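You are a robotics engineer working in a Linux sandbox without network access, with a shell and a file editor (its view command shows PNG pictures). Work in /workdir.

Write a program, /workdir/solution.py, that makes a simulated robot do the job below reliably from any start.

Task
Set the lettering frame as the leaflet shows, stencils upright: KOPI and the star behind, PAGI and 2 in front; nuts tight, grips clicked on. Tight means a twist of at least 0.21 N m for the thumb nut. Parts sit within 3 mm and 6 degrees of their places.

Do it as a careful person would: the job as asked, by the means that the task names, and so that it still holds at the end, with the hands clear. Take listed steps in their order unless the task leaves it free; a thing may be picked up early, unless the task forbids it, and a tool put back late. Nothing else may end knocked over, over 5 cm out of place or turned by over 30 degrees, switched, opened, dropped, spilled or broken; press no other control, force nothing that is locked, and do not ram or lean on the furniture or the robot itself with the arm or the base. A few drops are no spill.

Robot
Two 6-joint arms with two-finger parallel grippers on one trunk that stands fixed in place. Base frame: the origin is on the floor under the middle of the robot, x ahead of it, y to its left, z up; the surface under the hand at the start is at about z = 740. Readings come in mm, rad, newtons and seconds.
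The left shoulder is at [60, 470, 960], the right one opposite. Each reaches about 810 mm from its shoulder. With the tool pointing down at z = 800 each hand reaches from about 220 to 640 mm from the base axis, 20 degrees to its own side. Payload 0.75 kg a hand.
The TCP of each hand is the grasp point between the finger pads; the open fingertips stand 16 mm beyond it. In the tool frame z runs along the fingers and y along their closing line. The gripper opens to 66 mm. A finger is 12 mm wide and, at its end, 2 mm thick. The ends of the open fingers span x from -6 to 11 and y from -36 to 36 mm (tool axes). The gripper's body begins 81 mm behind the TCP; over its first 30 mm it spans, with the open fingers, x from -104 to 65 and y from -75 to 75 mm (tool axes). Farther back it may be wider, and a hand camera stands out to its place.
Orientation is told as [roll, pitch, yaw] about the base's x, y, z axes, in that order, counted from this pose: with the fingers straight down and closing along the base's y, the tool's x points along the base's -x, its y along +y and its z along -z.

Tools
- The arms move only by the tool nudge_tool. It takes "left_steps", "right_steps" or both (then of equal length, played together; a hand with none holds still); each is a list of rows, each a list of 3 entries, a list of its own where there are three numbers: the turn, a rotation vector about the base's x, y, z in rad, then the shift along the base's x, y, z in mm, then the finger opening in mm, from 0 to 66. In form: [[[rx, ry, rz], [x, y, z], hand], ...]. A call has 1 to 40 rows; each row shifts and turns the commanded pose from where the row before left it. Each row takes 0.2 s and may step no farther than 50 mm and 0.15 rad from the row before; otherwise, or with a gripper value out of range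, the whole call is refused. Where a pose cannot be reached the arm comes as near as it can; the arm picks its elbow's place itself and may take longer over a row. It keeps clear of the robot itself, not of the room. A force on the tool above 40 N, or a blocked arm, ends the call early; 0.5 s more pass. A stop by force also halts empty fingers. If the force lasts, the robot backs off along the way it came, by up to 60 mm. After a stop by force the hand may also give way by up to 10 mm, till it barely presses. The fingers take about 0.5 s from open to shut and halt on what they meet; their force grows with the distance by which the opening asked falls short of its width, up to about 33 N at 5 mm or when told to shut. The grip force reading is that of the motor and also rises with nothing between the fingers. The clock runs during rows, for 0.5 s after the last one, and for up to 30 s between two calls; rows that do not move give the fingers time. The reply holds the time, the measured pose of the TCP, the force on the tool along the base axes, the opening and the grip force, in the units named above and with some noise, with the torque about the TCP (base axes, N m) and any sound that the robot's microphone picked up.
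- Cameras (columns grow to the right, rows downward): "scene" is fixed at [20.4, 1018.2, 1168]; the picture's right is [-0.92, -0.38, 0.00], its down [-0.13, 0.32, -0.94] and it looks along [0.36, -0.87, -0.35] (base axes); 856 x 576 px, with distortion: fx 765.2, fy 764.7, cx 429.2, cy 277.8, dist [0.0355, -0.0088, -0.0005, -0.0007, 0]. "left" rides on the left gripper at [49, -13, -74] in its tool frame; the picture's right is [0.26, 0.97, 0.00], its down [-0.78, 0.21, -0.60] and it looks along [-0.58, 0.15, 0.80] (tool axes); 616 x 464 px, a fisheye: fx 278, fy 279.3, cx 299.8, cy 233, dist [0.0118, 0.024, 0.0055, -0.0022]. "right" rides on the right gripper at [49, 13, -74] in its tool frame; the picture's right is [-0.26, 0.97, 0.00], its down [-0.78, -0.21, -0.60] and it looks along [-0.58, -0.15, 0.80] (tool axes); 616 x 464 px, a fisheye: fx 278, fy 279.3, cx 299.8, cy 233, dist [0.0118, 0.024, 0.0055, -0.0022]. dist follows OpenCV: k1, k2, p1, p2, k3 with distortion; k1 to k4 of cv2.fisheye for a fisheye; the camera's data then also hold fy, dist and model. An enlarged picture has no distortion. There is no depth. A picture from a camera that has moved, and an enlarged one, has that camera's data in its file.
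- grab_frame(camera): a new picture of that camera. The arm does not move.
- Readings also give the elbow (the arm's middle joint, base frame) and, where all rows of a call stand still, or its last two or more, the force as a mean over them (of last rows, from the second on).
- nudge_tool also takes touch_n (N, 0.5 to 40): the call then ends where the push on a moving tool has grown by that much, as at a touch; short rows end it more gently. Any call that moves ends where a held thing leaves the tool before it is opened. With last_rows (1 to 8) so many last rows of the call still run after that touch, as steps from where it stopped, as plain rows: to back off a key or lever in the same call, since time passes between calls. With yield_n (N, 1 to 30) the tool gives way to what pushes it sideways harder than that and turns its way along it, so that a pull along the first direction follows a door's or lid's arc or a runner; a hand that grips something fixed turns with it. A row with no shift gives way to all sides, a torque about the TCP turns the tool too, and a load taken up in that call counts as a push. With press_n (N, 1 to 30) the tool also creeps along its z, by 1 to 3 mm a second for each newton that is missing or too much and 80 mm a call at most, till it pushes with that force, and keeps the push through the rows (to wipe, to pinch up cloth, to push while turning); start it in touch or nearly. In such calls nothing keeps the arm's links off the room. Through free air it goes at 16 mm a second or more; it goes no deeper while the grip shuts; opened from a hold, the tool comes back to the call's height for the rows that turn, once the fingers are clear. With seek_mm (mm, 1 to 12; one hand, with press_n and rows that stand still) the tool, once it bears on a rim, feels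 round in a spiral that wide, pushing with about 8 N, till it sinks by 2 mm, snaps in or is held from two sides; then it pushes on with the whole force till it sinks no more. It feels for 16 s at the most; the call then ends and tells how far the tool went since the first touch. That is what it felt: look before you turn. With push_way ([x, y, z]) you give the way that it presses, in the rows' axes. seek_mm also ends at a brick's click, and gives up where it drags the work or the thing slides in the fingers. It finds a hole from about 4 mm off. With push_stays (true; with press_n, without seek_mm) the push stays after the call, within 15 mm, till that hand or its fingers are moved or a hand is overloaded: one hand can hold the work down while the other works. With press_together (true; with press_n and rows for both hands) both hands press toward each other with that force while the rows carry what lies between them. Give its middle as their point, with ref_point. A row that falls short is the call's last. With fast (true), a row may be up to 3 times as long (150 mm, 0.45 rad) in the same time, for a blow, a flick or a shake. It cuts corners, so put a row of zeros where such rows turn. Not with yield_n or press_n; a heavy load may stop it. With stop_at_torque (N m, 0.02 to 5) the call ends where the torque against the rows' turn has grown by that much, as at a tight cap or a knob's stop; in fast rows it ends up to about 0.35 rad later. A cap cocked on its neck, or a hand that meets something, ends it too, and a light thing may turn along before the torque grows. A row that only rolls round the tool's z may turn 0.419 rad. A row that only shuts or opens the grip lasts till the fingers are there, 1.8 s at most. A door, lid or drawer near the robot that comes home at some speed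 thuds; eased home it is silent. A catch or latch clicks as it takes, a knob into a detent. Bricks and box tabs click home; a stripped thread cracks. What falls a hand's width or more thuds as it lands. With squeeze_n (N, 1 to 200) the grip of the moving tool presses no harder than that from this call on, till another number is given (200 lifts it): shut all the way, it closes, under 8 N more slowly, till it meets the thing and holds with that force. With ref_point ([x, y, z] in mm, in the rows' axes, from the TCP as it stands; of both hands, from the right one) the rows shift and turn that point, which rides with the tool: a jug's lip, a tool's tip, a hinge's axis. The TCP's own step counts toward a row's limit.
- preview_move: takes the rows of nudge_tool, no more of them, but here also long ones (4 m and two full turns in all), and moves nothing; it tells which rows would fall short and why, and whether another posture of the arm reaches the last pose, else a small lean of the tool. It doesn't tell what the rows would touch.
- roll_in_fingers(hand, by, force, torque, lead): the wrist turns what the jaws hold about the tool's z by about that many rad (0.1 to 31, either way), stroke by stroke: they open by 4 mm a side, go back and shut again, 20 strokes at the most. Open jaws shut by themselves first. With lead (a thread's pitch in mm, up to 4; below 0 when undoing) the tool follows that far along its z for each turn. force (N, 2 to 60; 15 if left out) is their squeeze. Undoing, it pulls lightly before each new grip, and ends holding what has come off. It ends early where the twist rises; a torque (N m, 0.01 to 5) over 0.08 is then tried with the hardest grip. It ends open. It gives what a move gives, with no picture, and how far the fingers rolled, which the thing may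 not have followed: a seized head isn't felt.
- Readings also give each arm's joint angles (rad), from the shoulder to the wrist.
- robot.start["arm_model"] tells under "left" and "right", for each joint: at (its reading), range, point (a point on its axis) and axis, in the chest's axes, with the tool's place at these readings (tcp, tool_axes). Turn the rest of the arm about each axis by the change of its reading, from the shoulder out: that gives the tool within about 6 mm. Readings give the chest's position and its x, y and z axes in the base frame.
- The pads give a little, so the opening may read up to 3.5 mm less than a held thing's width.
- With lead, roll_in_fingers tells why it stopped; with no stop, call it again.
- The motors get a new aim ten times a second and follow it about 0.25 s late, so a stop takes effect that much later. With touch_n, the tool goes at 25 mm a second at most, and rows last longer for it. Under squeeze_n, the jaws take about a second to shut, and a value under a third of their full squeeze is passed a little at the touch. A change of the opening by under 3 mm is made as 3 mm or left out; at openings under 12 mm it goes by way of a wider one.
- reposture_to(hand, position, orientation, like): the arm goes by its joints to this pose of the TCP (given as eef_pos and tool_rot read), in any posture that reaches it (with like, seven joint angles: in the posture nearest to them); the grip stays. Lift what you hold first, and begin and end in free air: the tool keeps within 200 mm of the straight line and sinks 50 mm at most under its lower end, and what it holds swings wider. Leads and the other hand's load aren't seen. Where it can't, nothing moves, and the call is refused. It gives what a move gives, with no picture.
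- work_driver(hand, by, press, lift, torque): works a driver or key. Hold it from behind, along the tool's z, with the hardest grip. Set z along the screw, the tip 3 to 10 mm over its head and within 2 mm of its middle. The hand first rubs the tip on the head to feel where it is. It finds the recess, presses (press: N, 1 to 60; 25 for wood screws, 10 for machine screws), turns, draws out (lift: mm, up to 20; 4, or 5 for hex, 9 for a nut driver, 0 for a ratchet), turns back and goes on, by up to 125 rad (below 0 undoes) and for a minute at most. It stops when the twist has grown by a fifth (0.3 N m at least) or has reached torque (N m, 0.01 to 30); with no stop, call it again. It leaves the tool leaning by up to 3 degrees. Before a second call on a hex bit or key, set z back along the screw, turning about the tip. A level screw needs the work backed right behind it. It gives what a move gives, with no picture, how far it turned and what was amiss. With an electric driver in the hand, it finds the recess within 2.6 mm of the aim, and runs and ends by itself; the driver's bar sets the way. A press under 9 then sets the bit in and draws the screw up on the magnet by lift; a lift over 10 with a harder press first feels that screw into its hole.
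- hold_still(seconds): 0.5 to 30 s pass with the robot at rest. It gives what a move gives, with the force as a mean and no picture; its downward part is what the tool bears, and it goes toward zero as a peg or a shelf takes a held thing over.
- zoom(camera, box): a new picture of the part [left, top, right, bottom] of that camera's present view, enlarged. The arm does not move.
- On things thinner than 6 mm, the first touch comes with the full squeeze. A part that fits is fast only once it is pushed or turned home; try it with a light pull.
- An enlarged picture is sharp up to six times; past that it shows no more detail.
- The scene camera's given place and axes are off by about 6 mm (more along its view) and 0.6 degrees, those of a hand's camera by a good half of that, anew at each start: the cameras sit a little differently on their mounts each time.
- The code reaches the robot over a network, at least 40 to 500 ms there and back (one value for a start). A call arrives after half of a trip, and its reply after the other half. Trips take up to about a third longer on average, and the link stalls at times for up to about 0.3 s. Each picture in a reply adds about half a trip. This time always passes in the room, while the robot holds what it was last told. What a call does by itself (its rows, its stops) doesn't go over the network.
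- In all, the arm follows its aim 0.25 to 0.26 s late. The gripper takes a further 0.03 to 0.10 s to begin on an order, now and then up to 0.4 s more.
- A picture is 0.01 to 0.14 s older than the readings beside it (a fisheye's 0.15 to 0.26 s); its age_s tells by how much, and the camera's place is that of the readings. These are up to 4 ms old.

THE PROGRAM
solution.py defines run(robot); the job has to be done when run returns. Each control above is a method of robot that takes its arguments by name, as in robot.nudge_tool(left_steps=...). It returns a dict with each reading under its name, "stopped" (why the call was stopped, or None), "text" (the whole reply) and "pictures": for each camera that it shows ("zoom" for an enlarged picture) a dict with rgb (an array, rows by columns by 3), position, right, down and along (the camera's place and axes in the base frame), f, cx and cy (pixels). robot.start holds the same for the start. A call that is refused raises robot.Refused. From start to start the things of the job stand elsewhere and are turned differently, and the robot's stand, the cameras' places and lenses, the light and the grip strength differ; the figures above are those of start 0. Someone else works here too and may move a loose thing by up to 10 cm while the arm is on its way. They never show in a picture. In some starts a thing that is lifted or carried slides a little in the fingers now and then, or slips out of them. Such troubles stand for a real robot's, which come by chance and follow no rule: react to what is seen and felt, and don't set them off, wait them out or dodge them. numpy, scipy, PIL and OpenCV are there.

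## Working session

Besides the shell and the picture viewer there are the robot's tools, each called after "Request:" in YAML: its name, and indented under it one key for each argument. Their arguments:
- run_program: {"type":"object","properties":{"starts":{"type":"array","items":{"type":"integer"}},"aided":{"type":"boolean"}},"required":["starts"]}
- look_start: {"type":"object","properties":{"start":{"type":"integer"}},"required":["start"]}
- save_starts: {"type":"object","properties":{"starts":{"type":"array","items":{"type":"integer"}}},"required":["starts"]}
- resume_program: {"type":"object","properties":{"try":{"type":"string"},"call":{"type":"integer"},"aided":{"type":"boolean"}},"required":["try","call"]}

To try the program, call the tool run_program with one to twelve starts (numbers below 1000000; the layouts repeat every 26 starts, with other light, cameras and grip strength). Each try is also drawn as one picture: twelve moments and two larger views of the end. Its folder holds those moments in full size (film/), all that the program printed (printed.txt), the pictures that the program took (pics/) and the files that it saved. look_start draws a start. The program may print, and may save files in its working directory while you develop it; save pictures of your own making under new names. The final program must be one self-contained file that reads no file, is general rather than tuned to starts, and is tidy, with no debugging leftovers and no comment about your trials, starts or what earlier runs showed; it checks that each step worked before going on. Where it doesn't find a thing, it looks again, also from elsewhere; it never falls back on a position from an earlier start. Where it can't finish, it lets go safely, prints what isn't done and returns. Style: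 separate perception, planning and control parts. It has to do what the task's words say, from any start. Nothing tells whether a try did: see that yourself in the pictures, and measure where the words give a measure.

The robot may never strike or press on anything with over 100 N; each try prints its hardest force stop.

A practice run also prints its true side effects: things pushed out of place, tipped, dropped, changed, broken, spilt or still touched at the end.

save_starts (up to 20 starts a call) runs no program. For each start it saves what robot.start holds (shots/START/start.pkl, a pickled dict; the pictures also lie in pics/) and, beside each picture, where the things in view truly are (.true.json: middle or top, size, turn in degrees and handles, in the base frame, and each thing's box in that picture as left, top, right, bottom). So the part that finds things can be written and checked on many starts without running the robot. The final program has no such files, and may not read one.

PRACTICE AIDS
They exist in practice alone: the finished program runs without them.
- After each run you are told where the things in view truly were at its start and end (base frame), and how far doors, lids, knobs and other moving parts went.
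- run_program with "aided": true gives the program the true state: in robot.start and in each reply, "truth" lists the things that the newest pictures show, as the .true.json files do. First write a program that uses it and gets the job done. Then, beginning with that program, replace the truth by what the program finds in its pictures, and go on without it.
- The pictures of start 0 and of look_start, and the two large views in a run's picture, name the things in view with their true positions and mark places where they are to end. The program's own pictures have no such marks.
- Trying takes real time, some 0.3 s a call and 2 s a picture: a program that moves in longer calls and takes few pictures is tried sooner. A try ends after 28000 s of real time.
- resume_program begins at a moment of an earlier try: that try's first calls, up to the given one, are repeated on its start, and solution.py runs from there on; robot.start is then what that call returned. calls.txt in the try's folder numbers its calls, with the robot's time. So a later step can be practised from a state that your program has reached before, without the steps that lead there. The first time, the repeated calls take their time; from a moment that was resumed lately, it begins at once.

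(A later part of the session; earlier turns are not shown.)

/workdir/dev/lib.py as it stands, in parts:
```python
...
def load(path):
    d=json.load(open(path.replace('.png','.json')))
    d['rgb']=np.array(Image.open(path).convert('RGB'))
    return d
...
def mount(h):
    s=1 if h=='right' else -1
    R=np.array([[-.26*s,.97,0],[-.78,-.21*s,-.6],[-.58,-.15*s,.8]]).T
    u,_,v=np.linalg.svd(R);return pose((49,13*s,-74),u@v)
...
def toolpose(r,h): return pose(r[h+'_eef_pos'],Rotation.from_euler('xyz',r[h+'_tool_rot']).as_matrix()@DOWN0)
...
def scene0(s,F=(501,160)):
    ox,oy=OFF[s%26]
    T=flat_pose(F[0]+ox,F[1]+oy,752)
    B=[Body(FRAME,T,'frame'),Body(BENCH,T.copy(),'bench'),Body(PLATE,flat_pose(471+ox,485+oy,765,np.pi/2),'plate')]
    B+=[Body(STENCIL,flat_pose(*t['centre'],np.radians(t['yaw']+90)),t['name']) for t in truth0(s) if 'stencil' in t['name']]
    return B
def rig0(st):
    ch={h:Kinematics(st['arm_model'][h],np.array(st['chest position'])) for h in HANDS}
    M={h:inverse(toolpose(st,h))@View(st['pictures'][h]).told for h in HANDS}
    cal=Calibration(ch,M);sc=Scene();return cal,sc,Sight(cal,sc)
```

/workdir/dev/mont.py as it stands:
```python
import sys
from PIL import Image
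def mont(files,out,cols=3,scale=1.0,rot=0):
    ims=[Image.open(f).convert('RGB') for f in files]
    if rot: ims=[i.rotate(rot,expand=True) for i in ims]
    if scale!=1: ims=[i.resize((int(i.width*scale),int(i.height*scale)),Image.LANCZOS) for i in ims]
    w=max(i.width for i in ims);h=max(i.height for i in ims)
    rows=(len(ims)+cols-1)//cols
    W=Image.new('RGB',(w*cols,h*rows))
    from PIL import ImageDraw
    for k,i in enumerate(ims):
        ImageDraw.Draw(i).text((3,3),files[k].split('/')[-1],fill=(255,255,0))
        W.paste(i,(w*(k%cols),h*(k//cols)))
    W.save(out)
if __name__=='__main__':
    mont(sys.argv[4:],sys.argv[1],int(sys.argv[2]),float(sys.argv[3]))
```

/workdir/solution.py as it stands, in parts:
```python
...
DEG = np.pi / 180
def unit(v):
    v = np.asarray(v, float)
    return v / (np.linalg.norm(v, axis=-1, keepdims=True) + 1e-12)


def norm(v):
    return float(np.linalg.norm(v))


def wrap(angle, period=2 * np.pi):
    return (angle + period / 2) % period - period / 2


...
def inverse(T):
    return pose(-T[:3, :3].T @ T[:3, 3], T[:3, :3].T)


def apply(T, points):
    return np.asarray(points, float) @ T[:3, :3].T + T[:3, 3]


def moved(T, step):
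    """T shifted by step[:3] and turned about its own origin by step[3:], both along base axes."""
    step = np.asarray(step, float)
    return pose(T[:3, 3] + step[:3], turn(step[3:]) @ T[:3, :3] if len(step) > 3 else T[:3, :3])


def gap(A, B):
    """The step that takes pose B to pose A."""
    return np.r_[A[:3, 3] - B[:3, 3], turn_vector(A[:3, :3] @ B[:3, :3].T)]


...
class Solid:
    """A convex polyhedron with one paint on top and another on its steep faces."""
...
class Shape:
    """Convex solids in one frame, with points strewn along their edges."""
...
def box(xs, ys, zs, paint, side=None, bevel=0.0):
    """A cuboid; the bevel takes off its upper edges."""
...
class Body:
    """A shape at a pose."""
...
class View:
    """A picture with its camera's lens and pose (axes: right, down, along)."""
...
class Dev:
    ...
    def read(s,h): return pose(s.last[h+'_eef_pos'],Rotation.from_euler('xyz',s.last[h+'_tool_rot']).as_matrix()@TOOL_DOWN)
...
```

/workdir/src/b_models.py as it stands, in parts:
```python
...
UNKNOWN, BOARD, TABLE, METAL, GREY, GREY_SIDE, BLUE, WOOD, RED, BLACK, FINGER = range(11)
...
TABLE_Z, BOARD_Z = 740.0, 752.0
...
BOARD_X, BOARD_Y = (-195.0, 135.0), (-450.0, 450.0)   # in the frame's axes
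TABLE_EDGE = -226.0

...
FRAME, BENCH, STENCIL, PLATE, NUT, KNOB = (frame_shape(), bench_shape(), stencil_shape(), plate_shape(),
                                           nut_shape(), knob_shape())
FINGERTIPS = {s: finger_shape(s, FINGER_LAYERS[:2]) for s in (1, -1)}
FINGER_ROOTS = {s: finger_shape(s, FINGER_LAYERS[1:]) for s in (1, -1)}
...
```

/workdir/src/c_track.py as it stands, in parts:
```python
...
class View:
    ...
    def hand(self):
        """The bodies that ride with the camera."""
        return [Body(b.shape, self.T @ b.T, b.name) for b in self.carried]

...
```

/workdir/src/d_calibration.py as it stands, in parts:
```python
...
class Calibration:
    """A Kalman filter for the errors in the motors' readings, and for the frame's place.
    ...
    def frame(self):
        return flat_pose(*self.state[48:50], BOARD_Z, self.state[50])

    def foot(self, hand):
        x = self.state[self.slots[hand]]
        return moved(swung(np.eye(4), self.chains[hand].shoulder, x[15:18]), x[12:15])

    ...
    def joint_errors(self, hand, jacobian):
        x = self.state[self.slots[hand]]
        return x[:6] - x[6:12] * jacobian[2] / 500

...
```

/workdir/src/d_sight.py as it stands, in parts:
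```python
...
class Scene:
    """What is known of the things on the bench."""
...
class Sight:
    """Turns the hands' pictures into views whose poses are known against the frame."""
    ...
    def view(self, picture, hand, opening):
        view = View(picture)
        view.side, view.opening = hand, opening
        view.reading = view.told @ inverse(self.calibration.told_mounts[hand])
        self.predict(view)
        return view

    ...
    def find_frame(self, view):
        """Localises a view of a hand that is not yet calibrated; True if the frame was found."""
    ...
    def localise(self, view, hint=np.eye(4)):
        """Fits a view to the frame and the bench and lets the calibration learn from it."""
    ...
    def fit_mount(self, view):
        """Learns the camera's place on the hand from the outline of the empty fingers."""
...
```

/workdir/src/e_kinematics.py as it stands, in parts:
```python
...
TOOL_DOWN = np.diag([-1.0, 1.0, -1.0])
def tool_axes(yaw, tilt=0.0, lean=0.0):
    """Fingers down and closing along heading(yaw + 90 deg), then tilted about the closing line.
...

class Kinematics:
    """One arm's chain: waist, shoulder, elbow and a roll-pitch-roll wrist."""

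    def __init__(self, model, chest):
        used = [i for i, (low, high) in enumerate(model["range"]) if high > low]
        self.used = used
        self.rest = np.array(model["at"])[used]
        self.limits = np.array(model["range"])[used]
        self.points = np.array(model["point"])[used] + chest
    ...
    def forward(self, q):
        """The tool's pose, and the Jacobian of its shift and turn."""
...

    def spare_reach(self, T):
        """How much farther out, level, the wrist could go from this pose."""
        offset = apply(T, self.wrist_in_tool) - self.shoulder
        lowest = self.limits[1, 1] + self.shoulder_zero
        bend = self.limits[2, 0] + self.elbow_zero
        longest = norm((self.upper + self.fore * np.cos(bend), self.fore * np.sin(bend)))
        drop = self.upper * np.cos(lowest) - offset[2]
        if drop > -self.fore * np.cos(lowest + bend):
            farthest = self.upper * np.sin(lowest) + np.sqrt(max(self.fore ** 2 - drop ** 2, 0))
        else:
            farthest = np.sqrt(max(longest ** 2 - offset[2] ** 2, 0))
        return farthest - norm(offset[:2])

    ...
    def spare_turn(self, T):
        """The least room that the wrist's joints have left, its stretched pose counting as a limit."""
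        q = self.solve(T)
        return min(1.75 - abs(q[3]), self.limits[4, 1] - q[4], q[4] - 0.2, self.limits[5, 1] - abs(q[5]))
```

View /workdir/dev/a.png

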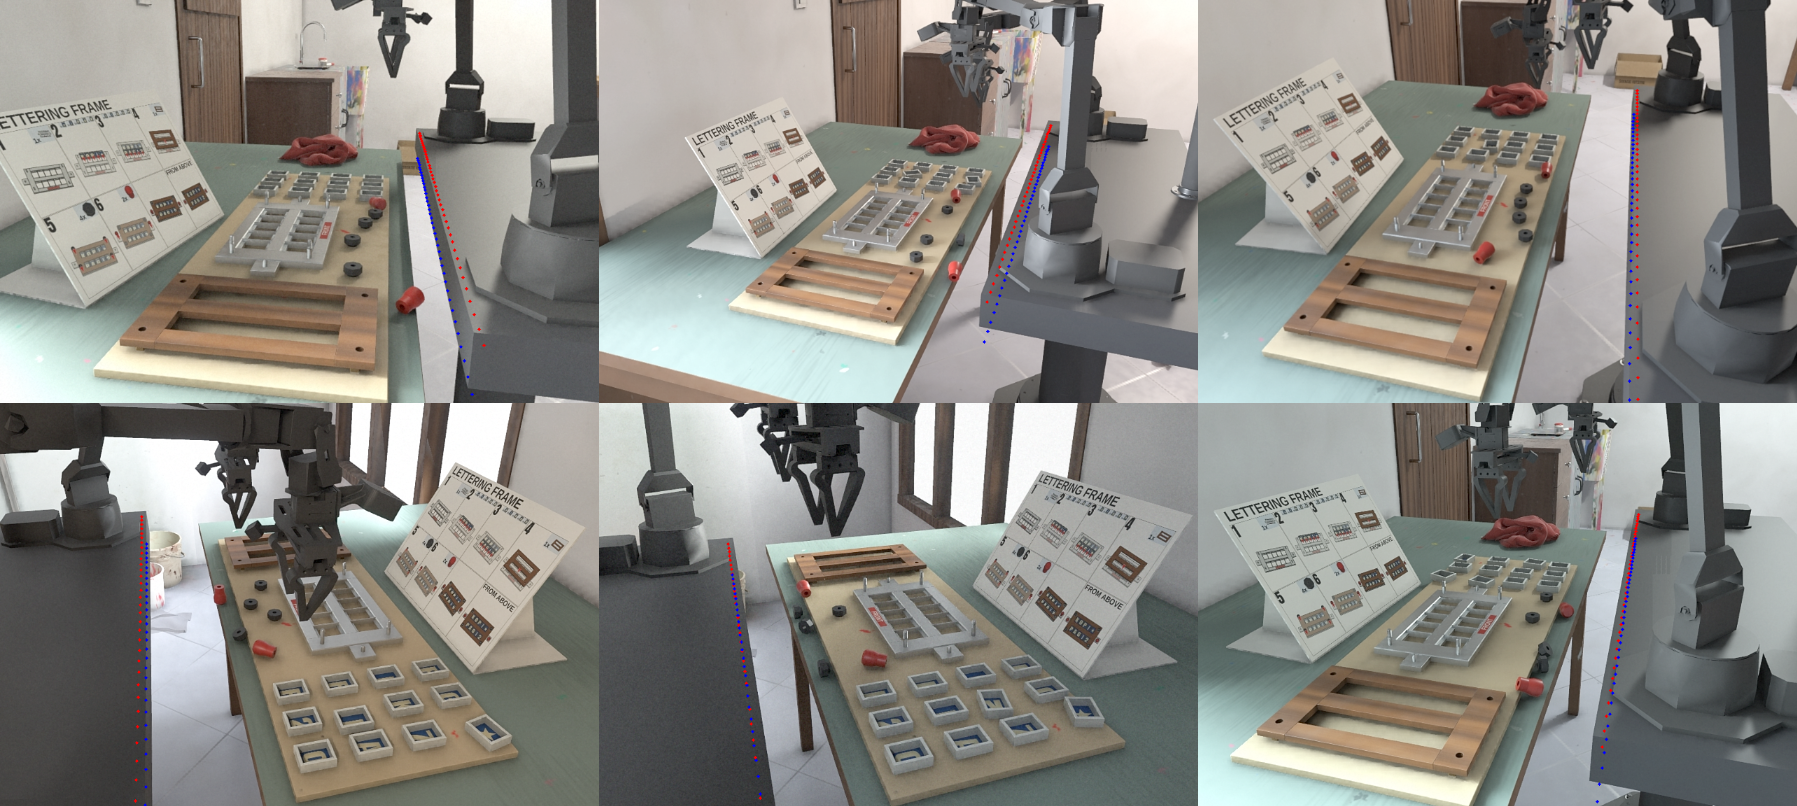

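```bash
cd /workdir && python3 - <<'E'
p='src/e_kinematics.py';s=open(p).read()
s=s.replace('''class Kinematics:''','''def tool_angles(T):
    """Yaw, tilt and lean of a tool's pose."""
    yaw, lean, tilt = Rotation.from_matrix(T[:3, :3] @ TOOL_DOWN).as_euler("ZXY")
    return np.array([yaw, -tilt, lean])


class Kinematics:''')
s=s.replace('''    def spare_reach(self, T):
        """How much farther out, level, the wrist could go from this pose."""
        offset = apply(T, self.wrist_in_tool) - self.shoulder
        lowest = self.limits[1, 1] + self.shoulder_zero
        bend = self.limits[2, 0] + self.elbow_zero
''','''    def azimuth(self, T):
        return float(np.arctan2(*(apply(T, self.wrist_in_tool) - self.shoulder)[1::-1]))

    def spare_reach(self, T, errors):
        """How much farther out, level, the wrist could go from this pose, given the joints' errors."""
        offset = apply(T, self.wrist_in_tool) - self.shoulder
        lowest = self.limits[1, 1] + errors[1] + self.shoulder_zero
        bend = self.limits[2, 0] + errors[2] + self.elbow_zero
''')
open(p,'w').write(s)
p='src/b_models.py';s=open(p).read()
s=s.replace('TABLE_EDGE = -226.0','TABLE_EDGE = -235.0')
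s+='''

# The rest of the hand, in the tool's axes: rail and motor, camera, and the bracket opposite it.
HAND_BLOCKS = [box((-30, 30), (-75, 75), (-115, -78), FINGER), box((-36, 36), (-45, 45), (-230, -110), FINGER),
               box((25, 65), (-36, 36), (-125, -81), FINGER), box((-104, -25), (-30, 30), (-140, -90), FINGER)]
# Room that is kept free: the robot's stand, and in the frame's axes the leaflet and the table's right end.
STAND = Shape([box((0, 182), (-620, 620), (770, 836), UNKNOWN)], 200)
SURROUNDS = Shape([Solid([(x, y, z) for y in (-350, 350) for x, z in ((148, -12), (300, 250), (450, 250), (450, -12))],
                         UNKNOWN), box((-150, 200), (-800, -480), (-12, 60), UNKNOWN)], 200)
'''
open(p,'w').write(s)
E
cat > src/f_room.py <<'E'


# =====================================================================================
# Planning: free room and routes
# =====================================================================================

MARGINS = (1, 2, 4, 6, 9, 12)
MAP_CORNER, MAP_SIZE = np.array([100.0, -700.0]), (850, 1500)


def skin(solids, spacing):
    """Points strewn over the faces of solids."""
    points = []
    for solid in solids:
        for a, b, c in solid.corners[ConvexHull(solid.corners).simplices]:
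            count = int(max(norm(a - b), norm(b - c), norm(c - a)) / spacing) + 1
            points += [(a * i + b * j + c * (count - i - j)) / count
                       for i in range(count + 1) for j in range(count + 1 - i)]
    points = np.array(points)
    return points[np.unique(np.round(points / (0.7 * spacing)), axis=0, return_index=True)[1]]


TIP_SKIN = np.r_[skin(FINGERTIPS[1].solids, 4), FINGERTIPS[1].corners]
ROOT_SKIN = np.r_[skin(FINGER_ROOTS[1].solids, 12), FINGER_ROOTS[1].corners]
BLOCK_SKIN = np.vstack([skin(HAND_BLOCKS, 14)] + [block.corners for block in HAND_BLOCKS])
PART_SKINS = {shape: np.r_[skin(shape.solids, 6), shape.corners] for shape in (STENCIL, PLATE, NUT, KNOB)}


def hand_skin(opening):
    """Points on the fingertips, and on the rest of the hand."""
    tips, roots = (np.vstack([(points + Y * opening / 2) * (1, s, 1) for s in (1, -1)])
                   for points in (TIP_SKIN, ROOT_SKIN))
    return tips, np.r_[roots, BLOCK_SKIN]


def map_cells(points):
    cells = (points[:, :2] - MAP_CORNER + 0.5).astype(int)
    return np.clip(cells[:, 0], 0, MAP_SIZE[0] - 1), np.clip(cells[:, 1], 0, MAP_SIZE[1] - 1)


def raise_map(heights, body):
    """Enters a body's upper surface in a height map of 1 mm cells."""
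    for solid in body.shape.solids:
        rows, columns = map_cells(apply(body.T, solid.corners))
        x, y = np.ogrid[rows.min():rows.max() + 1, columns.min():columns.max() + 1]
        top, bottom = np.full((x.size, y.size), np.inf, np.float32), np.float32(-np.inf)
        for a, b, c, d in (solid.planes @ inverse(body.T)):
            level = -(a * (x + MAP_CORNER[0]) + b * (y + MAP_CORNER[1]) + d).astype(np.float32)
            if c > -1e-4:
                top = np.minimum(top, level / np.float32(max(c, 1e-4)))
            else:
                bottom = np.maximum(bottom, level / np.float32(c))
        heights[x, y] = np.maximum(heights[x, y], np.where(top > np.maximum(bottom, 600), top, 0))


class Room:
    """Height maps of the scene, widened by each of the margins."""

    def __init__(self, scene, without=()):
        self.heights = np.full(MAP_SIZE, TABLE_Z, np.float32)
        for body in scene.bodies + [Body(STAND, np.eye(4)), Body(SURROUNDS, scene.frame.T)]:
            if body not in without:
                raise_map(self.heights, body)
        self.widened = [cv2.dilate(self.heights, cv2.getStructuringElement(cv2.MORPH_ELLIPSE, (2 * m + 1,) * 2))
                        for m in MARGINS]

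    def depth(self, points, level):
        """How far the points reach under the map of this level of margin."""
        return float((self.widened[level][map_cells(points)] - points[:, 2]).max())

    def margin(self, tool, opening):
        """The side room that the fingertips have, where the rest of the hand has somewhat more; 0 if none."""
        tips, rest = (apply(tool, points) for points in hand_skin(opening))
        found = 0
        for level in range(len(MARGINS) - 2):
            if self.depth(tips, level) > 0.5 or self.depth(rest, level + 2) > -MARGINS[level + 1]:
                break
            found = MARGINS[level]
        return found

    def rise(self, tool, points, headroom):
        """How far a tool has to go up to give its points this headroom and the widest margin."""
        return max(self.depth(apply(tool, points), -1) + headroom, 0)


class Reach:
    """What one arm can reach, by its calibration."""

    def __init__(self, calibration, side):
        self.side, self.chain = side, calibration.chains[side]
        self.to_arm = inverse(calibration.foot(side))
        stretched = self.chain.forward(np.array([0.6, 1.0, 0.7, 0, 1, 0]))[1]
        self.errors = calibration.joint_errors(side, stretched)

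    def spare(self, tool):
        return self.chain.spare_reach(self.to_arm @ tool, self.errors)

    def strain(self, tool, least=4.0):
        """0 for an easy pose, more toward the arm's limits, infinite beyond them."""
        spare = self.spare(tool)
        if spare < least or spare > 380:
            return np.inf
        wrist = self.chain.spare_turn(self.to_arm @ tool)
        return np.inf if wrist < 0.08 else max(1 - spare / 45, 0) + max(1 - wrist / 0.4, 0)


def route(chain, room, start, end, points, headroom=14):
    """Poses from start to end that keep the tool's points over everything on the way."""
    first, last = tool_angles(start), tool_angles(end)
    for angles, T in ((first, start), (last, end)):
        angles[0] = chain.azimuth(T) + wrap(angles[0] - chain.azimuth(T))
    wrists = [apply(T, chain.wrist_in_tool) for T in (start, end)]
    poses = []
    for share in np.linspace(0, 1, int(max(norm(wrists[1] - wrists[0]) / 15, norm(last - first) / 0.08)) + 2):
        axes = tool_axes(*(first + share * (last - first)))
        position = wrists[0] + share * (wrists[1] - wrists[0]) - axes @ chain.wrist_in_tool
        poses.append(pose((*position[:2], start[2, 3] + share * (end[2, 3] - start[2, 3])), axes))
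    heights = np.array([T[2, 3] + room.rise(T, points, headroom) for T in poses])
    steps = np.abs(np.subtract.outer(*[np.arange(len(poses))] * 2))
    for T, height in zip(poses, (heights - 10 * np.maximum(steps - 1, 0)).max(1)):
        T[2, 3] = height
    return poses + [end]


def lookout(reach, room, mount, point, distance, direction, yaw=None):
    """A pose from which the hand's camera sees the point beside the fingers, looking about this way."""
    ray = unit(mount[:3, :3] @ (0, -0.4, 1))
    azimuth = np.arctan2(*(point - reach.chain.shoulder)[1::-1])
    points = np.vstack(hand_skin(66))
    best, least = None, np.inf
    for heading_angle, tilt in itertools.product(azimuth + np.arange(-90, 91, 15) * DEG, np.arange(-30, 46, 7.5) * DEG):
        axes = tool_axes(heading_angle, tilt)
        tool = pose(point - axes @ (mount[:3, 3] + ray * distance), axes)
        cost = 3 * norm(axes @ ray - unit(direction)) + 0.3 * abs(wrap(heading_angle - (azimuth if yaw is None else yaw)))
        if cost < least:
            cost += reach.strain(tool, 15)
        if cost < least and not room.rise(tool, points, 15):
            best, least = tool, cost
    return best
E
cat > src/h_arm.py <<'E'


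# =====================================================================================
# Control: the arms
# =====================================================================================

OPEN = 66.0


class Link:
    """The calls to the robot, and its newest readings."""

    def __init__(self, robot):
        self.robot, self.readings = robot, robot.start

    def call(self, name, **arguments):
        self.readings = getattr(self.robot, name)(**arguments)
        return self.readings

    def pose(self, side):
        angles = Rotation.from_euler("xyz", self.readings[side + "_tool_rot"])
        return pose(self.readings[side + "_eef_pos"], angles.as_matrix() @ TOOL_DOWN)


def paced(poses, shift, angle):
    """Poses along a path, evenly spaced and no farther apart than this, easing in and out."""
    steps = [gap(b, a) for a, b in zip(poses, poses[1:])]
    marks = np.r_[0, np.cumsum([max(norm(s[:3]) / shift, norm(s[3:]) / angle, 1e-6) for s in steps])]
    count = int(marks[-1]) + 1
    weights = np.r_[0.5, np.ones(count - 1), 0.5] if count > 2 else np.ones(count)
    spaced = []
    for mark in np.cumsum(weights) / weights.sum() * marks[-1]:
        k = min(np.searchsorted(marks, mark), len(steps)) - 1
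        spaced.append(moved(poses[k], steps[k] * min((mark - marks[k]) / (marks[k + 1] - marks[k]), 1)))
    return spaced


class Arm:
    """Moves one hand to true poses; its joints are soft, so it aims past them by what it trails."""

    def __init__(self, link, calibration, side):
        self.link, self.calibration, self.side = link, calibration, side
        self.aim, self.trail = link.pose(side), np.zeros(6)
        self.grip = OPEN

    @property
    def reading(self):
        return self.link.pose(self.side)

    @property
    def tool(self):
        return self.calibration.tool(self.side, self.reading)

    @property
    def opening(self):
        return self.link.readings[self.side + "_opening"]

    @property
    def force(self):
        return np.array(self.link.readings[self.side + "_contact_force"])

    def send(self, aims, grips=None, **options):
        """Plays the aims as rows; returns why the robot stopped early, or None."""
        grips = [self.grip] * len(aims) if grips is None else grips
        for first in range(0, len(aims), 40):
            rows = []
            for aim, grip in zip(aims[first:first + 40], grips[first:first + 40]):
                step = gap(aim, self.aim)
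                rows.append([step[3:].tolist(), step[:3].tolist(), float(grip)])
                self.aim, self.grip = aim, grip
            stopped = self.link.call("nudge_tool", **{self.side + "_steps": rows}, **options)["stopped"]
            if stopped:
                self.aim = moved(self.reading, self.trail)
                return stopped
        return None

    def aim_for(self, tool):
        return moved(self.calibration.reading(self.side, tool), self.trail)

    def follow(self, tools, grip=None, speed=42, rest=1, **options):
        """Goes through the poses in free air."""
        aims = paced([self.aim] + [self.aim_for(tool) for tool in tools], speed, 0.14 * speed / 42)
        aims += aims[-1:] * rest
        stopped = self.send(aims, None if grip is None else [grip] * len(aims), **options)
        if not stopped:
            self.trail += 0.4 * (gap(self.aim, self.reading) - self.trail)
        return stopped
E
cat > dev/head2.py <<'E'


import pickle
LOG=[]
class Dev:
    def __init__(s,robot):
        s.robot=robot;st=robot.start;s.link=Link(robot)
        ch={h:Kinematics(st['arm_model'][h],np.array(st['chest position'])) for h in HANDS}
        M={h:inverse(s.link.pose(h))@View(st['pictures'][h]).told for h in HANDS}
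        s.cal=Calibration(ch,M);s.scene=Scene();s.sight=Sight(s.cal,s.scene)
        s.arms={h:Arm(s.link,s.cal,h) for h in HANDS}
        LOG.append(dict(start={k:v for k,v in st.items()}))
        v=s.sight.view(st['pictures']['left'],'left',66);s.sight.fit_mount(v);assert s.sight.find_frame(v)
        s.sight.fit_mount(s.sight.view(st['pictures']['right'],'right',66))
        s.room=Room(s.scene)
    def go(s,h,T,grip=None,headroom=50):
        a=s.arms[h];r=a.follow(route(s.cal.chains[h],s.room,a.tool,T,np.vstack(hand_skin(66)),headroom),grip)
        if r: print('stopped',r)
    def pic(s,h,tag=None,first=False):
        p=s.robot.grab_frame(camera=h)['pictures'][h];o=s.arms[h].opening
        v=s.sight.view(p,h,o);s.sight.fit_mount(v);ok=s.sight.find_frame(v) if first else s.sight.localise(v)
        LOG.append(dict(h=h,pic=p,opening=o,tag=tag,first=first,T=inverse(s.scene.frame.T)@v.T,ok=ok))
        return v,ok
    def look(s,h,xy,d,direction=(0,0,-1),yaw=None,first=False,grip=None):
        T=lookout(Reach(s.cal,h),s.room,s.cal.mount(h),apply(s.scene.frame.T,(*xy,8)),d,direction,yaw)
        if T is None: print('no lookout',h,xy);return
        s.go(h,T,grip);v,ok=s.pic(h,xy,first)
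        if not ok: print('not localised',h,xy,round(v.share,2),v.count,round(v.chi))
    def home(s,h): s.go(h,pose((300,420 if h=='left' else -420,960),tool_axes(0)))
    def save(s): pickle.dump(LOG,open('log.pkl','wb'))
E
cat > dev/exp2.py <<'E'
def run(robot):
    x=Dev(robot)
    x.home('right')
    x.look('left',(0,0),230,(.5,-.3,-1));x.look('left',(-170,-40),220,yaw=0);x.look('left',(-30,60),170,(.8,-.8,-1))
    x.look('left',(-170,130),220,yaw=0);x.look('left',(-170,300),220,yaw=0);x.look('left',(0,320),240,yaw=0)
    x.home('left')
    x.look('right',(-40,-60),250,(.4,.5,-1),first=True);x.look('right',(-170,-120),220,yaw=0);x.look('right',(-50,-120),170,(.8,.8,-1))
    x.look('right',(-150,-320),200,yaw=0);x.look('right',(-30,-320),200,yaw=0);x.look('right',(70,-320),200,yaw=0)
    x.home('right')
    x.save()
E
cat > dev/mk.sh <<'E'
cd /workdir; cat src/*.py dev/head2.py $1 > solution.py; python3 -c "exec(open('solution.py').read())"
E
time sh dev/mk.sh dev/exp2.py
cat > dev/t3.py <<'E'
exec(open('/workdir/dev/lib.py').read())
st=pickle.load(open(f'shots/4/start.pkl','rb'))
cal,sc,si=rig0(st)
v=si.view(st['pictures']['left'],'left',66);si.fit_mount(v);ok=si.find_frame(v)
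sc.parts=scene0(4)[2:]
t=time.time();room=Room(sc);print(time.time()-t,len(TIP_SKIN),len(ROOT_SKIN),len(BLOCK_SKIN))
save(np.clip((room.heights-735)*3,0,255).astype(np.uint8))
for h,xy in (('left',(-170,-40)),('right',(70,-320)),('right',(-40,-60))):
    t=time.time();T=lookout(Reach(cal,h),room,cal.mount(h),apply(sc.frame.T,(*xy,8)),200,(0,0,-1),0);print(T[:3,3],tool_angles(T)/DEG,time.time()-t)
t=time.time();print(room.margin(T,50),time.time()-t)
t=time.time();R=route(cal.chains[h],room,toolpose(st,h),T,np.vstack(hand_skin(66)));print(len(R),len(paced(R,42,.14)),time.time()-t)
E
python3 dev/t3.py
```

```text
0.10942935943603516 287 162 1150
[412.93  25.47 885.22] [-20.19   7.5    0.  ] 0.009107112884521484
[ 631.15 -261.51  869.65] [ 3.85 22.5   0.  ] 0.008893728256225586
[507.01 -12.47 862.7 ] [12.9 30.  -0. ] 0.007853984832763672
6 0.0004944801330566406
18 8 0.003267049789428711
real	0m0.669s
user	0m0.817s
sys	0m0.046s
```

View /workdir/dev/a.png

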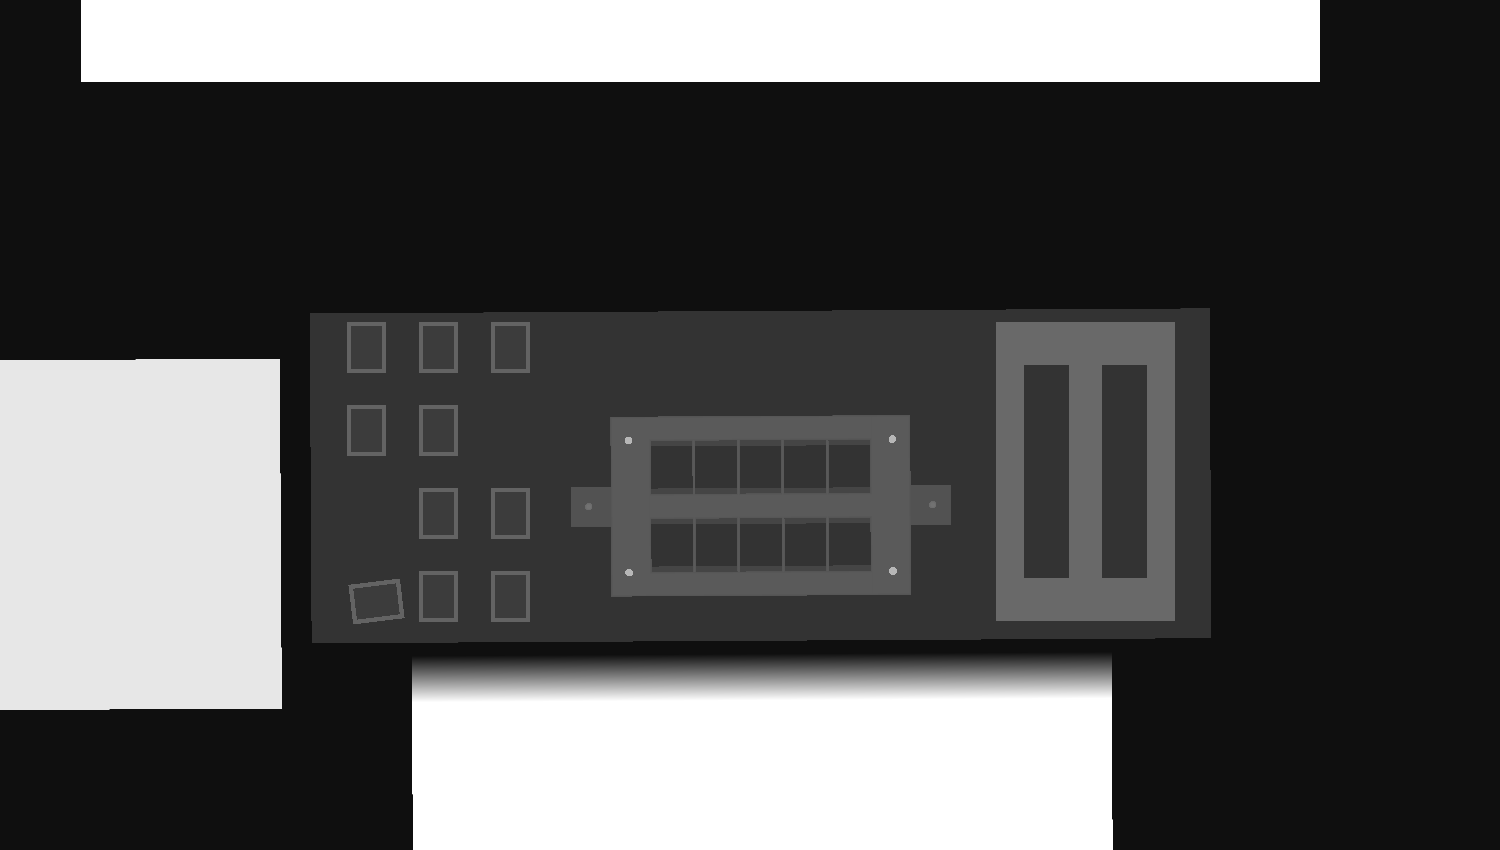

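Request:
run_program:
  starts: [28,30,36,39,45,46,47,50]

```text
start 28: the program ran to its end; ended at 46 s after 27 calls; force stops 0; side effects: none; picture: runs/009_start28/film.png
truly, at the start (base frame, mm): letter k stencil middle [463.0, -162.0, 760.0], turned -90.0 degrees; letter o stencil middle [297.0, -234.0, 760.0], turned -90.0 degrees; letter p stencil middle [546.0, -90.0, 760.0], turned -90.0 degrees; letter i stencil middle [380.0, -162.0, 760.0], turned -90.0 degrees; star stencil middle [546.0, -234.0, 760.0], turned -90.0 degrees; letter p stencil middle [297.0, -90.0, 760.0], turned -90.0 degrees; letter a stencil middle [380.0, -234.0, 760.0], turned -90.0 degrees; letter g stencil middle [546.0, -162.0, 760.0], turned -90.0 degrees; letter i stencil middle [463.0, -90.0, 760.0], turned -90.0 degrees; number two stencil middle [297.0, -162.0, 760.0], turned -90.0 degrees; clamp plate middle [421.0, 485.0, 765.0], turned 0.0 degrees; thumb nut middle [321.0, 196.0, 760.0], turned 5.0 degrees; thumb nut middle [312.0, 319.0, 760.0], turned 1.0 degrees; thumb nut middle [302.0, 99.0, 760.0], turned -73.0 degrees; thumb nut middle [284.0, 41.0, 760.0], turned 135.0 degrees; lifting grip middle [226.0, 391.0, 753.0], turned 166.0 degrees
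truly, at the end (base frame, mm): letter k stencil middle [463.0, -162.0, 760.0], turned -90.0 degrees; letter o stencil middle [297.0, -234.0, 760.0], turned -90.0 degrees; letter p stencil middle [546.0, -90.0, 760.0], turned -90.0 degrees; letter i stencil middle [380.0, -162.0, 760.0], turned -90.0 degrees; star stencil middle [546.0, -234.0, 760.0], turned -90.0 degrees; letter p stencil middle [297.0, -90.0, 760.0], turned -90.0 degrees; letter a stencil middle [380.0, -234.0, 760.0], turned -90.0 degrees; letter g stencil middle [546.0, -162.0, 760.0], turned -90.0 degrees; letter i stencil middle [463.0, -90.0, 760.0], turned -90.0 degrees; number two stencil middle [297.0, -162.0, 760.0], turned -90.0 degrees; clamp plate middle [421.0, 485.0, 765.0], turned 0.0 degrees; thumb nut middle [321.0, 196.0, 760.0], turned 5.0 degrees; thumb nut middle [312.0, 319.0, 760.0], turned 1.0 degrees; thumb nut middle [302.0, 99.0, 760.0], turned -73.0 degrees; thumb nut middle [284.0, 41.0, 760.0], turned 135.0 degrees; lifting grip middle [226.0, 391.0, 753.0], turned 166.0 degrees

start 30: the program ran to its end; ended at 42 s after 27 calls; force stops 0; side effects: none; picture: runs/009_start30/film.png
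truly, at the start (base frame, mm): letter k stencil middle [613.0, -262.0, 760.0], turned -90.0 degrees; letter o stencil middle [447.0, -334.0, 760.0], turned -90.0 degrees; letter p stencil middle [696.0, -190.0, 760.0], turned -90.0 degrees; letter i stencil middle [530.0, -262.0, 760.0], turned -90.0 degrees; star stencil middle [701.0, -324.0, 760.0], turned -173.0 degrees; letter p stencil middle [447.0, -190.0, 760.0], turned -90.0 degrees; letter a stencil middle [530.0, -334.0, 760.0], turned -90.0 degrees; letter g stencil middle [696.0, -262.0, 760.0], turned -90.0 degrees; letter i stencil middle [613.0, -190.0, 760.0], turned -90.0 degrees; number two stencil middle [447.0, -262.0, 760.0], turned -90.0 degrees; clamp plate middle [571.0, 385.0, 765.0], turned 0.0 degrees; thumb nut middle [395.0, 159.0, 751.0], turned 111.0 degrees; thumb nut middle [458.0, 252.0, 760.0], turned -100.0 degrees; thumb nut middle [439.0, 100.0, 760.0], turned -29.0 degrees; thumb nut middle [436.0, -53.0, 760.0], turned 84.0 degrees; lifting grip middle [477.0, 151.0, 765.0], turned -2.0 degrees
truly, at the end (base frame, mm): letter k stencil middle [613.0, -262.0, 760.0], turned -90.0 degrees; letter o stencil middle [447.0, -334.0, 760.0], turned -90.0 degrees; letter p stencil middle [696.0, -190.0, 760.0], turned -90.0 degrees; letter i stencil middle [530.0, -262.0, 760.0], turned -90.0 degrees; star stencil middle [701.0, -324.0, 760.0], turned -173.0 degrees; letter p stencil middle [447.0, -190.0, 760.0], turned -90.0 degrees; letter a stencil middle [530.0, -334.0, 760.0], turned -90.0 degrees; letter g stencil middle [696.0, -262.0, 760.0], turned -90.0 degrees; letter i stencil middle [613.0, -190.0, 760.0], turned -90.0 degrees; number two stencil middle [447.0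, -262.0, 760.0], turned -90.0 degrees; clamp plate middle [571.0, 385.0, 765.0], turned 0.0 degrees; thumb nut middle [395.0, 159.0, 751.0], turned 111.0 degrees; thumb nut middle [458.0, 252.0, 760.0], turned -100.0 degrees; thumb nut middle [439.0, 100.0, 760.0], turned -29.0 degrees; thumb nut middle [436.0, -53.0, 760.0], turned 84.0 degrees; lifting grip middle [426.0, 201.0, 765.0], turned 98.0 degrees

start 36: the program ran to its end; ended at 43 s after 27 calls; force stops 0; side effects: none; picture: runs/009_start36/film.png
truly, at the start (base frame, mm): letter k stencil middle [504.0, -119.0, 760.0], turned 167.0 degrees; letter o stencil middle [347.0, -184.0, 760.0], turned -90.0 degrees; letter p stencil middle [596.0, -40.0, 760.0], turned -90.0 degrees; letter i stencil middle [430.0, -112.0, 760.0], turned -90.0 degrees; star stencil middle [615.0, -176.0, 760.0], turned -19.0 degrees; letter p stencil middle [347.0, -40.0, 760.0], turned -90.0 degrees; letter a stencil middle [430.0, -184.0, 760.0], turned -90.0 degrees; letter g stencil middle [596.0, -112.0, 760.0], turned -90.0 degrees; letter i stencil middle [513.0, -40.0, 760.0], turned -90.0 degrees; number two stencil middle [347.0, -112.0, 760.0], turned -90.0 degrees; clamp plate middle [471.0, 535.0, 765.0], turned 0.0 degrees; thumb nut middle [282.0, 305.0, 754.0], turned -89.0 degrees; thumb nut middle [359.0, 264.0, 760.0], turned 107.0 degrees; thumb nut middle [288.0, 234.0, 754.0], turned -47.0 degrees; thumb nut middle [289.0, 68.0, 754.0], turned 93.0 degrees; lifting grip middle [310.0, 394.0, 765.0], turned -87.0 degrees
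truly, at the end (base frame, mm): letter k stencil middle [504.0, -119.0, 760.0], turned 167.0 degrees; letter o stencil middle [347.0, -184.0, 760.0], turned -90.0 degrees; letter p stencil middle [596.0, -40.0, 760.0], turned -90.0 degrees; letter i stencil middle [430.0, -112.0, 760.0], turned -90.0 degrees; star stencil middle [615.0, -176.0, 760.0], turned -19.0 degrees; letter p stencil middle [347.0, -40.0, 760.0], turned -90.0 degrees; letter a stencil middle [430.0, -184.0, 760.0], turned -90.0 degrees; letter g stencil middle [596.0, -112.0, 760.0], turned -90.0 degrees; letter i stencil middle [513.0, -40.0, 760.0], turned -90.0 degrees; number two stencil middle [347.0, -112.0, 760.0], turned -90.0 degrees; clamp plate middle [471.0, 535.0, 765.0], turned 0.0 degrees; thumb nut middle [282.0, 305.0, 754.0], turned -89.0 degrees; thumb nut middle [359.0, 264.0, 760.0], turned 107.0 degrees; thumb nut middle [288.0, 234.0, 754.0], turned -47.0 degrees; thumb nut middle [289.0, 68.0, 754.0], turned 93.0 degrees; lifting grip middle [310.0, 394.0, 765.0], turned -87.0 degrees

start 39: the program ran to its end; ended at 39 s after 27 calls; force stops 0; side effects: none; picture: runs/009_start39/film.png
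truly, at the start (base frame, mm): letter k stencil middle [563.0, -112.0, 760.0], turned -90.0 degrees; letter o stencil middle [397.0, -184.0, 760.0], turned -90.0 degrees; letter p stencil middle [630.0, -28.0, 760.0], turned -23.0 degrees; letter i stencil middle [480.0, -112.0, 760.0], turned -90.0 degrees; star stencil middle [646.0, -184.0, 760.0], turned -90.0 degrees; letter p stencil middle [397.0, -40.0, 760.0], turned -90.0 degrees; letter a stencil middle [480.0, -184.0, 760.0], turned -90.0 degrees; letter g stencil middle [646.0, -112.0, 760.0], turned -90.0 degrees; letter i stencil middle [563.0, -40.0, 760.0], turned -90.0 degrees; number two stencil middle [397.0, -112.0, 760.0], turned -90.0 degrees; clamp plate middle [521.0, 535.0, 765.0], turned 0.0 degrees; thumb nut middle [421.0, 271.0, 760.0], turned -118.0 degrees; thumb nut middle [343.0, 233.0, 750.0], turned -103.0 degrees; thumb nut middle [339.0, 189.0, 754.0], turned 83.0 degrees; thumb nut middle [358.0, 71.0, 760.0], turned -64.0 degrees; lifting grip middle [378.0, 415.0, 765.0], turned 88.0 degrees
truly, at the end (base frame, mm): letter k stencil middle [563.0, -112.0, 760.0], turned -90.0 degrees; letter o stencil middle [397.0, -184.0, 760.0], turned -90.0 degrees; letter p stencil middle [630.0, -28.0, 760.0], turned -23.0 degrees; letter i stencil middle [480.0, -112.0, 760.0], turned -90.0 degrees; star stencil middle [646.0, -184.0, 760.0], turned -90.0 degrees; letter p stencil middle [397.0, -40.0, 760.0], turned -90.0 degrees; letter a stencil middle [480.0, -184.0, 760.0], turned -90.0 degrees; letter g stencil middle [646.0, -112.0, 760.0], turned -90.0 degrees; letter i stencil middle [563.0, -40.0, 760.0], turned -90.0 degrees; number two stencil middle [397.0, -112.0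, 760.0], turned -90.0 degrees; clamp plate middle [521.0, 535.0, 765.0], turned 0.0 degrees; thumb nut middle [421.0, 271.0, 760.0], turned -118.0 degrees; thumb nut middle [343.0, 233.0, 750.0], turned -103.0 degrees; thumb nut middle [339.0, 189.0, 754.0], turned 83.0 degrees; thumb nut middle [358.0, 71.0, 760.0], turned -64.0 degrees; lifting grip middle [378.0, 415.0, 765.0], turned 88.0 degrees

start 45: the program ran to its end; ended at 41 s after 27 calls; force stops 0; side effects: none; picture: runs/009_start45/film.png
truly, at the start (base frame, mm): letter k stencil middle [513.0, -262.0, 760.0], turned -90.0 degrees; letter o stencil middle [347.0, -334.0, 760.0], turned -90.0 degrees; letter p stencil middle [596.0, -190.0, 760.0], turned -90.0 degrees; letter i stencil middle [425.0, -279.0, 760.0], turned -90.0 degrees; star stencil middle [596.0, -334.0, 760.0], turned -90.0 degrees; letter p stencil middle [347.0, -190.0, 760.0], turned -90.0 degrees; letter a stencil middle [430.0, -334.0, 760.0], turned -90.0 degrees; letter g stencil middle [596.0, -262.0, 760.0], turned -90.0 degrees; letter i stencil middle [513.0, -190.0, 760.0], turned -90.0 degrees; number two stencil middle [347.0, -262.0, 760.0], turned -90.0 degrees; clamp plate middle [471.0, 385.0, 765.0], turned 0.0 degrees; thumb nut middle [382.0, 196.0, 760.0], turned 93.0 degrees; thumb nut middle [307.0, 180.0, 760.0], turned 162.0 degrees; thumb nut middle [296.0, -101.0, 753.0], turned -136.0 degrees; thumb nut middle [369.0, 15.0, 760.0], turned 84.0 degrees; lifting grip middle [310.0, 266.0, 765.0], turned -87.0 degrees
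truly, at the end (base frame, mm): letter k stencil middle [513.0, -262.0, 760.0], turned -90.0 degrees; letter o stencil middle [347.0, -334.0, 760.0], turned -90.0 degrees; letter i stencil middle [425.0, -279.0, 760.0], turned -90.0 degrees; star stencil middle [596.0, -334.0, 760.0], turned -90.0 degrees; letter p stencil middle [347.0, -190.0, 760.0], turned -90.0 degrees; letter a stencil middle [430.0, -334.0, 760.0], turned -90.0 degrees; letter g stencil middle [596.0, -262.0, 760.0], turned -90.0 degrees; letter i stencil middle [513.0, -190.0, 760.0], turned -90.0 degrees; number two stencil middle [347.0, -262.0, 760.0], turned -90.0 degrees; clamp plate middle [471.0, 385.0, 765.0], turned 0.0 degrees; thumb nut middle [382.0, 196.0, 760.0], turned 93.0 degrees; thumb nut middle [307.0, 180.0, 760.0], turned 162.0 degrees; thumb nut middle [296.0, -101.0, 753.0], turned -136.0 degrees; thumb nut middle [369.0, 15.0, 760.0], turned 84.0 degrees; lifting grip middle [310.0, 266.0, 765.0], turned -87.0 degrees; lifting grip middle [288.0, 88.0, 753.0], turned 152.0 degrees

start 46: the program ran to its end; ended at 40 s after 27 calls; force stops 0; side effects: none; picture: runs/009_start46/film.png
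truly, at the start (base frame, mm): letter k stencil middle [513.0, -112.0, 760.0], turned -90.0 degrees; letter o stencil middle [347.0, -184.0, 760.0], turned -90.0 degrees; letter p stencil middle [614.0, -36.0, 760.0], turned -109.0 degrees; letter i stencil middle [430.0, -112.0, 760.0], turned -90.0 degrees; star stencil middle [608.0, -178.0, 760.0], turned 173.0 degrees; letter p stencil middle [347.0, -40.0, 760.0], turned -90.0 degrees; letter a stencil middle [415.0, -193.0, 760.0], turned 82.0 degrees; letter g stencil middle [596.0, -112.0, 760.0], turned -90.0 degrees; letter i stencil middle [509.0, -23.0, 760.0], turned -105.0 degrees; number two stencil middle [347.0, -112.0, 760.0], turned -90.0 degrees; clamp plate middle [471.0, 535.0, 765.0], turned 0.0 degrees; thumb nut middle [345.0, 149.0, 760.0], turned 107.0 degrees; thumb nut middle [291.0, 320.0, 754.0], turned -63.0 degrees; thumb nut middle [297.0, 266.0, 753.0], turned -175.0 degrees; thumb nut middle [339.0, 31.0, 760.0], turned 170.0 degrees; lifting grip middle [294.0, 401.0, 758.0], turned 140.0 degrees
truly, at the end (base frame, mm): letter k stencil middle [513.0, -112.0, 760.0], turned -90.0 degrees; letter o stencil middle [347.0, -184.0, 760.0], turned -90.0 degrees; letter p stencil middle [614.0, -36.0, 760.0], turned -109.0 degrees; letter i stencil middle [430.0, -112.0, 760.0], turned -90.0 degrees; star stencil middle [608.0, -178.0, 760.0], turned 173.0 degrees; letter p stencil middle [347.0, -40.0, 760.0], turned -90.0 degrees; letter a stencil middle [415.0, -193.0, 760.0], turned 82.0 degrees; letter g stencil middle [596.0, -112.0, 760.0], turned -90.0 degrees; letter i stencil middle [509.0, -23.0, 760.0], turned -105.0 degrees; number two stencil middle [347.0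, -112.0, 760.0], turned -90.0 degrees; clamp plate middle [471.0, 535.0, 765.0], turned 0.0 degrees; thumb nut middle [345.0, 149.0, 760.0], turned 107.0 degrees; thumb nut middle [291.0, 320.0, 754.0], turned -63.0 degrees; thumb nut middle [297.0, 266.0, 753.0], turned -175.0 degrees; thumb nut middle [339.0, 31.0, 760.0], turned 170.0 degrees; lifting grip middle [294.0, 401.0, 758.0], turned 140.0 degrees

start 47: the program ran to its end; ended at 42 s after 27 calls; force stops 0; side effects: none; picture: runs/009_start47/film.png
truly, at the start (base frame, mm): letter k stencil middle [513.0, -162.0, 760.0], turned -90.0 degrees; letter o stencil middle [347.0, -234.0, 760.0], turned -90.0 degrees; letter p stencil middle [596.0, -90.0, 760.0], turned -90.0 degrees; letter i stencil middle [430.0, -162.0, 760.0], turned -90.0 degrees; star stencil middle [596.0, -234.0, 760.0], turned -90.0 degrees; letter p stencil middle [347.0, -90.0, 760.0], turned -90.0 degrees; letter a stencil middle [430.0, -234.0, 760.0], turned -90.0 degrees; letter g stencil middle [596.0, -162.0, 760.0], turned -90.0 degrees; letter i stencil middle [513.0, -90.0, 760.0], turned -90.0 degrees; number two stencil middle [347.0, -162.0, 760.0], turned -90.0 degrees; clamp plate middle [471.0, 485.0, 765.0], turned 0.0 degrees; thumb nut middle [291.0, 39.0, 748.0], turned 69.0 degrees; thumb nut middle [330.0, -35.0, 760.0], turned 156.0 degrees; thumb nut middle [289.0, 104.0, 754.0], turned -94.0 degrees; thumb nut middle [307.0, 152.0, 760.0], turned -2.0 degrees; lifting grip middle [349.0, 113.0, 765.0], turned 178.0 degrees
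truly, at the end (base frame, mm): letter k stencil middle [513.0, -162.0, 760.0], turned -90.0 degrees; letter o stencil middle [347.0, -234.0, 760.0], turned -90.0 degrees; letter p stencil middle [596.0, -90.0, 760.0], turned -90.0 degrees; letter i stencil middle [430.0, -162.0, 760.0], turned -90.0 degrees; star stencil middle [596.0, -234.0, 760.0], turned -90.0 degrees; letter p stencil middle [347.0, -90.0, 760.0], turned -90.0 degrees; letter a stencil middle [430.0, -234.0, 760.0], turned -90.0 degrees; letter g stencil middle [596.0, -162.0, 760.0], turned -90.0 degrees; letter i stencil middle [513.0, -90.0, 760.0], turned -90.0 degrees; number two stencil middle [347.0, -162.0, 760.0], turned -90.0 degrees; clamp plate middle [471.0, 485.0, 765.0], turned 0.0 degrees; thumb nut middle [291.0, 39.0, 748.0], turned 69.0 degrees; thumb nut middle [330.0, -35.0, 760.0], turned 156.0 degrees; thumb nut middle [289.0, 104.0, 754.0], turned -94.0 degrees; thumb nut middle [307.0, 152.0, 760.0], turned -2.0 degrees; lifting grip middle [349.0, 113.0, 765.0], turned 178.0 degrees

start 50: the program ran to its end; ended at 50 s after 27 calls; force stops 0; side effects: none; picture: runs/009_start50/film.png
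truly, at the start (base frame, mm): letter k stencil middle [563.0, -212.0, 760.0], turned -90.0 degrees; letter o stencil middle [385.0, -280.0, 760.0], turned -144.0 degrees; letter p stencil middle [646.0, -140.0, 760.0], turned -90.0 degrees; letter i stencil middle [480.0, -212.0, 760.0], turned -90.0 degrees; star stencil middle [646.0, -284.0, 760.0], turned -90.0 degrees; letter p stencil middle [397.0, -140.0, 760.0], turned -90.0 degrees; letter a stencil middle [480.0, -284.0, 760.0], turned -90.0 degrees; letter g stencil middle [646.0, -212.0, 760.0], turned -90.0 degrees; letter i stencil middle [563.0, -140.0, 760.0], turned -90.0 degrees; number two stencil middle [397.0, -212.0, 760.0], turned -90.0 degrees; clamp plate middle [521.0, 435.0, 765.0], turned 0.0 degrees; thumb nut middle [344.0, 279.0, 753.0], turned 39.0 degrees; thumb nut middle [342.0, 83.0, 750.0], turned 146.0 degrees; thumb nut middle [344.0, -37.0, 751.0], turned 27.0 degrees; thumb nut middle [416.0, -6.0, 760.0], turned 17.0 degrees; lifting grip middle [420.0, 58.0, 765.0], turned -34.0 degrees
truly, at the end (base frame, mm): letter k stencil middle [563.0, -212.0, 760.0], turned -90.0 degrees; letter o stencil middle [385.0, -280.0, 760.0], turned -144.0 degrees; letter p stencil middle [646.0, -140.0, 760.0], turned -90.0 degrees; letter i stencil middle [480.0, -212.0, 760.0], turned -90.0 degrees; star stencil middle [646.0, -284.0, 760.0], turned -90.0 degrees; letter p stencil middle [397.0, -140.0, 760.0], turned -90.0 degrees; letter a stencil middle [480.0, -284.0, 760.0], turned -90.0 degrees; letter g stencil middle [646.0, -212.0, 760.0], turned -90.0 degrees; letter i stencil middle [563.0, -140.0, 760.0], turned -90.0 degrees; number two stencil middle [397.0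, -212.0, 760.0], turned -90.0 degrees; clamp plate middle [521.0, 435.0, 765.0], turned 0.0 degrees; thumb nut middle [344.0, 279.0, 753.0], turned 39.0 degrees; thumb nut middle [342.0, 83.0, 750.0], turned 146.0 degrees; thumb nut middle [344.0, -37.0, 751.0], turned 27.0 degrees; thumb nut middle [416.0, -6.0, 760.0], turned 17.0 degrees; lifting grip middle [420.0, 58.0, 765.0], turned -34.0 degrees
not localised left (-170, 300) 0.29 27 0
```

```bash
cd /workdir && F=$(ls runs/009_start36/pics/*.png | grep -v 000_); python3 dev/mont.py dev/a.png 4 0.78 $F
```

```text
(no output)
```

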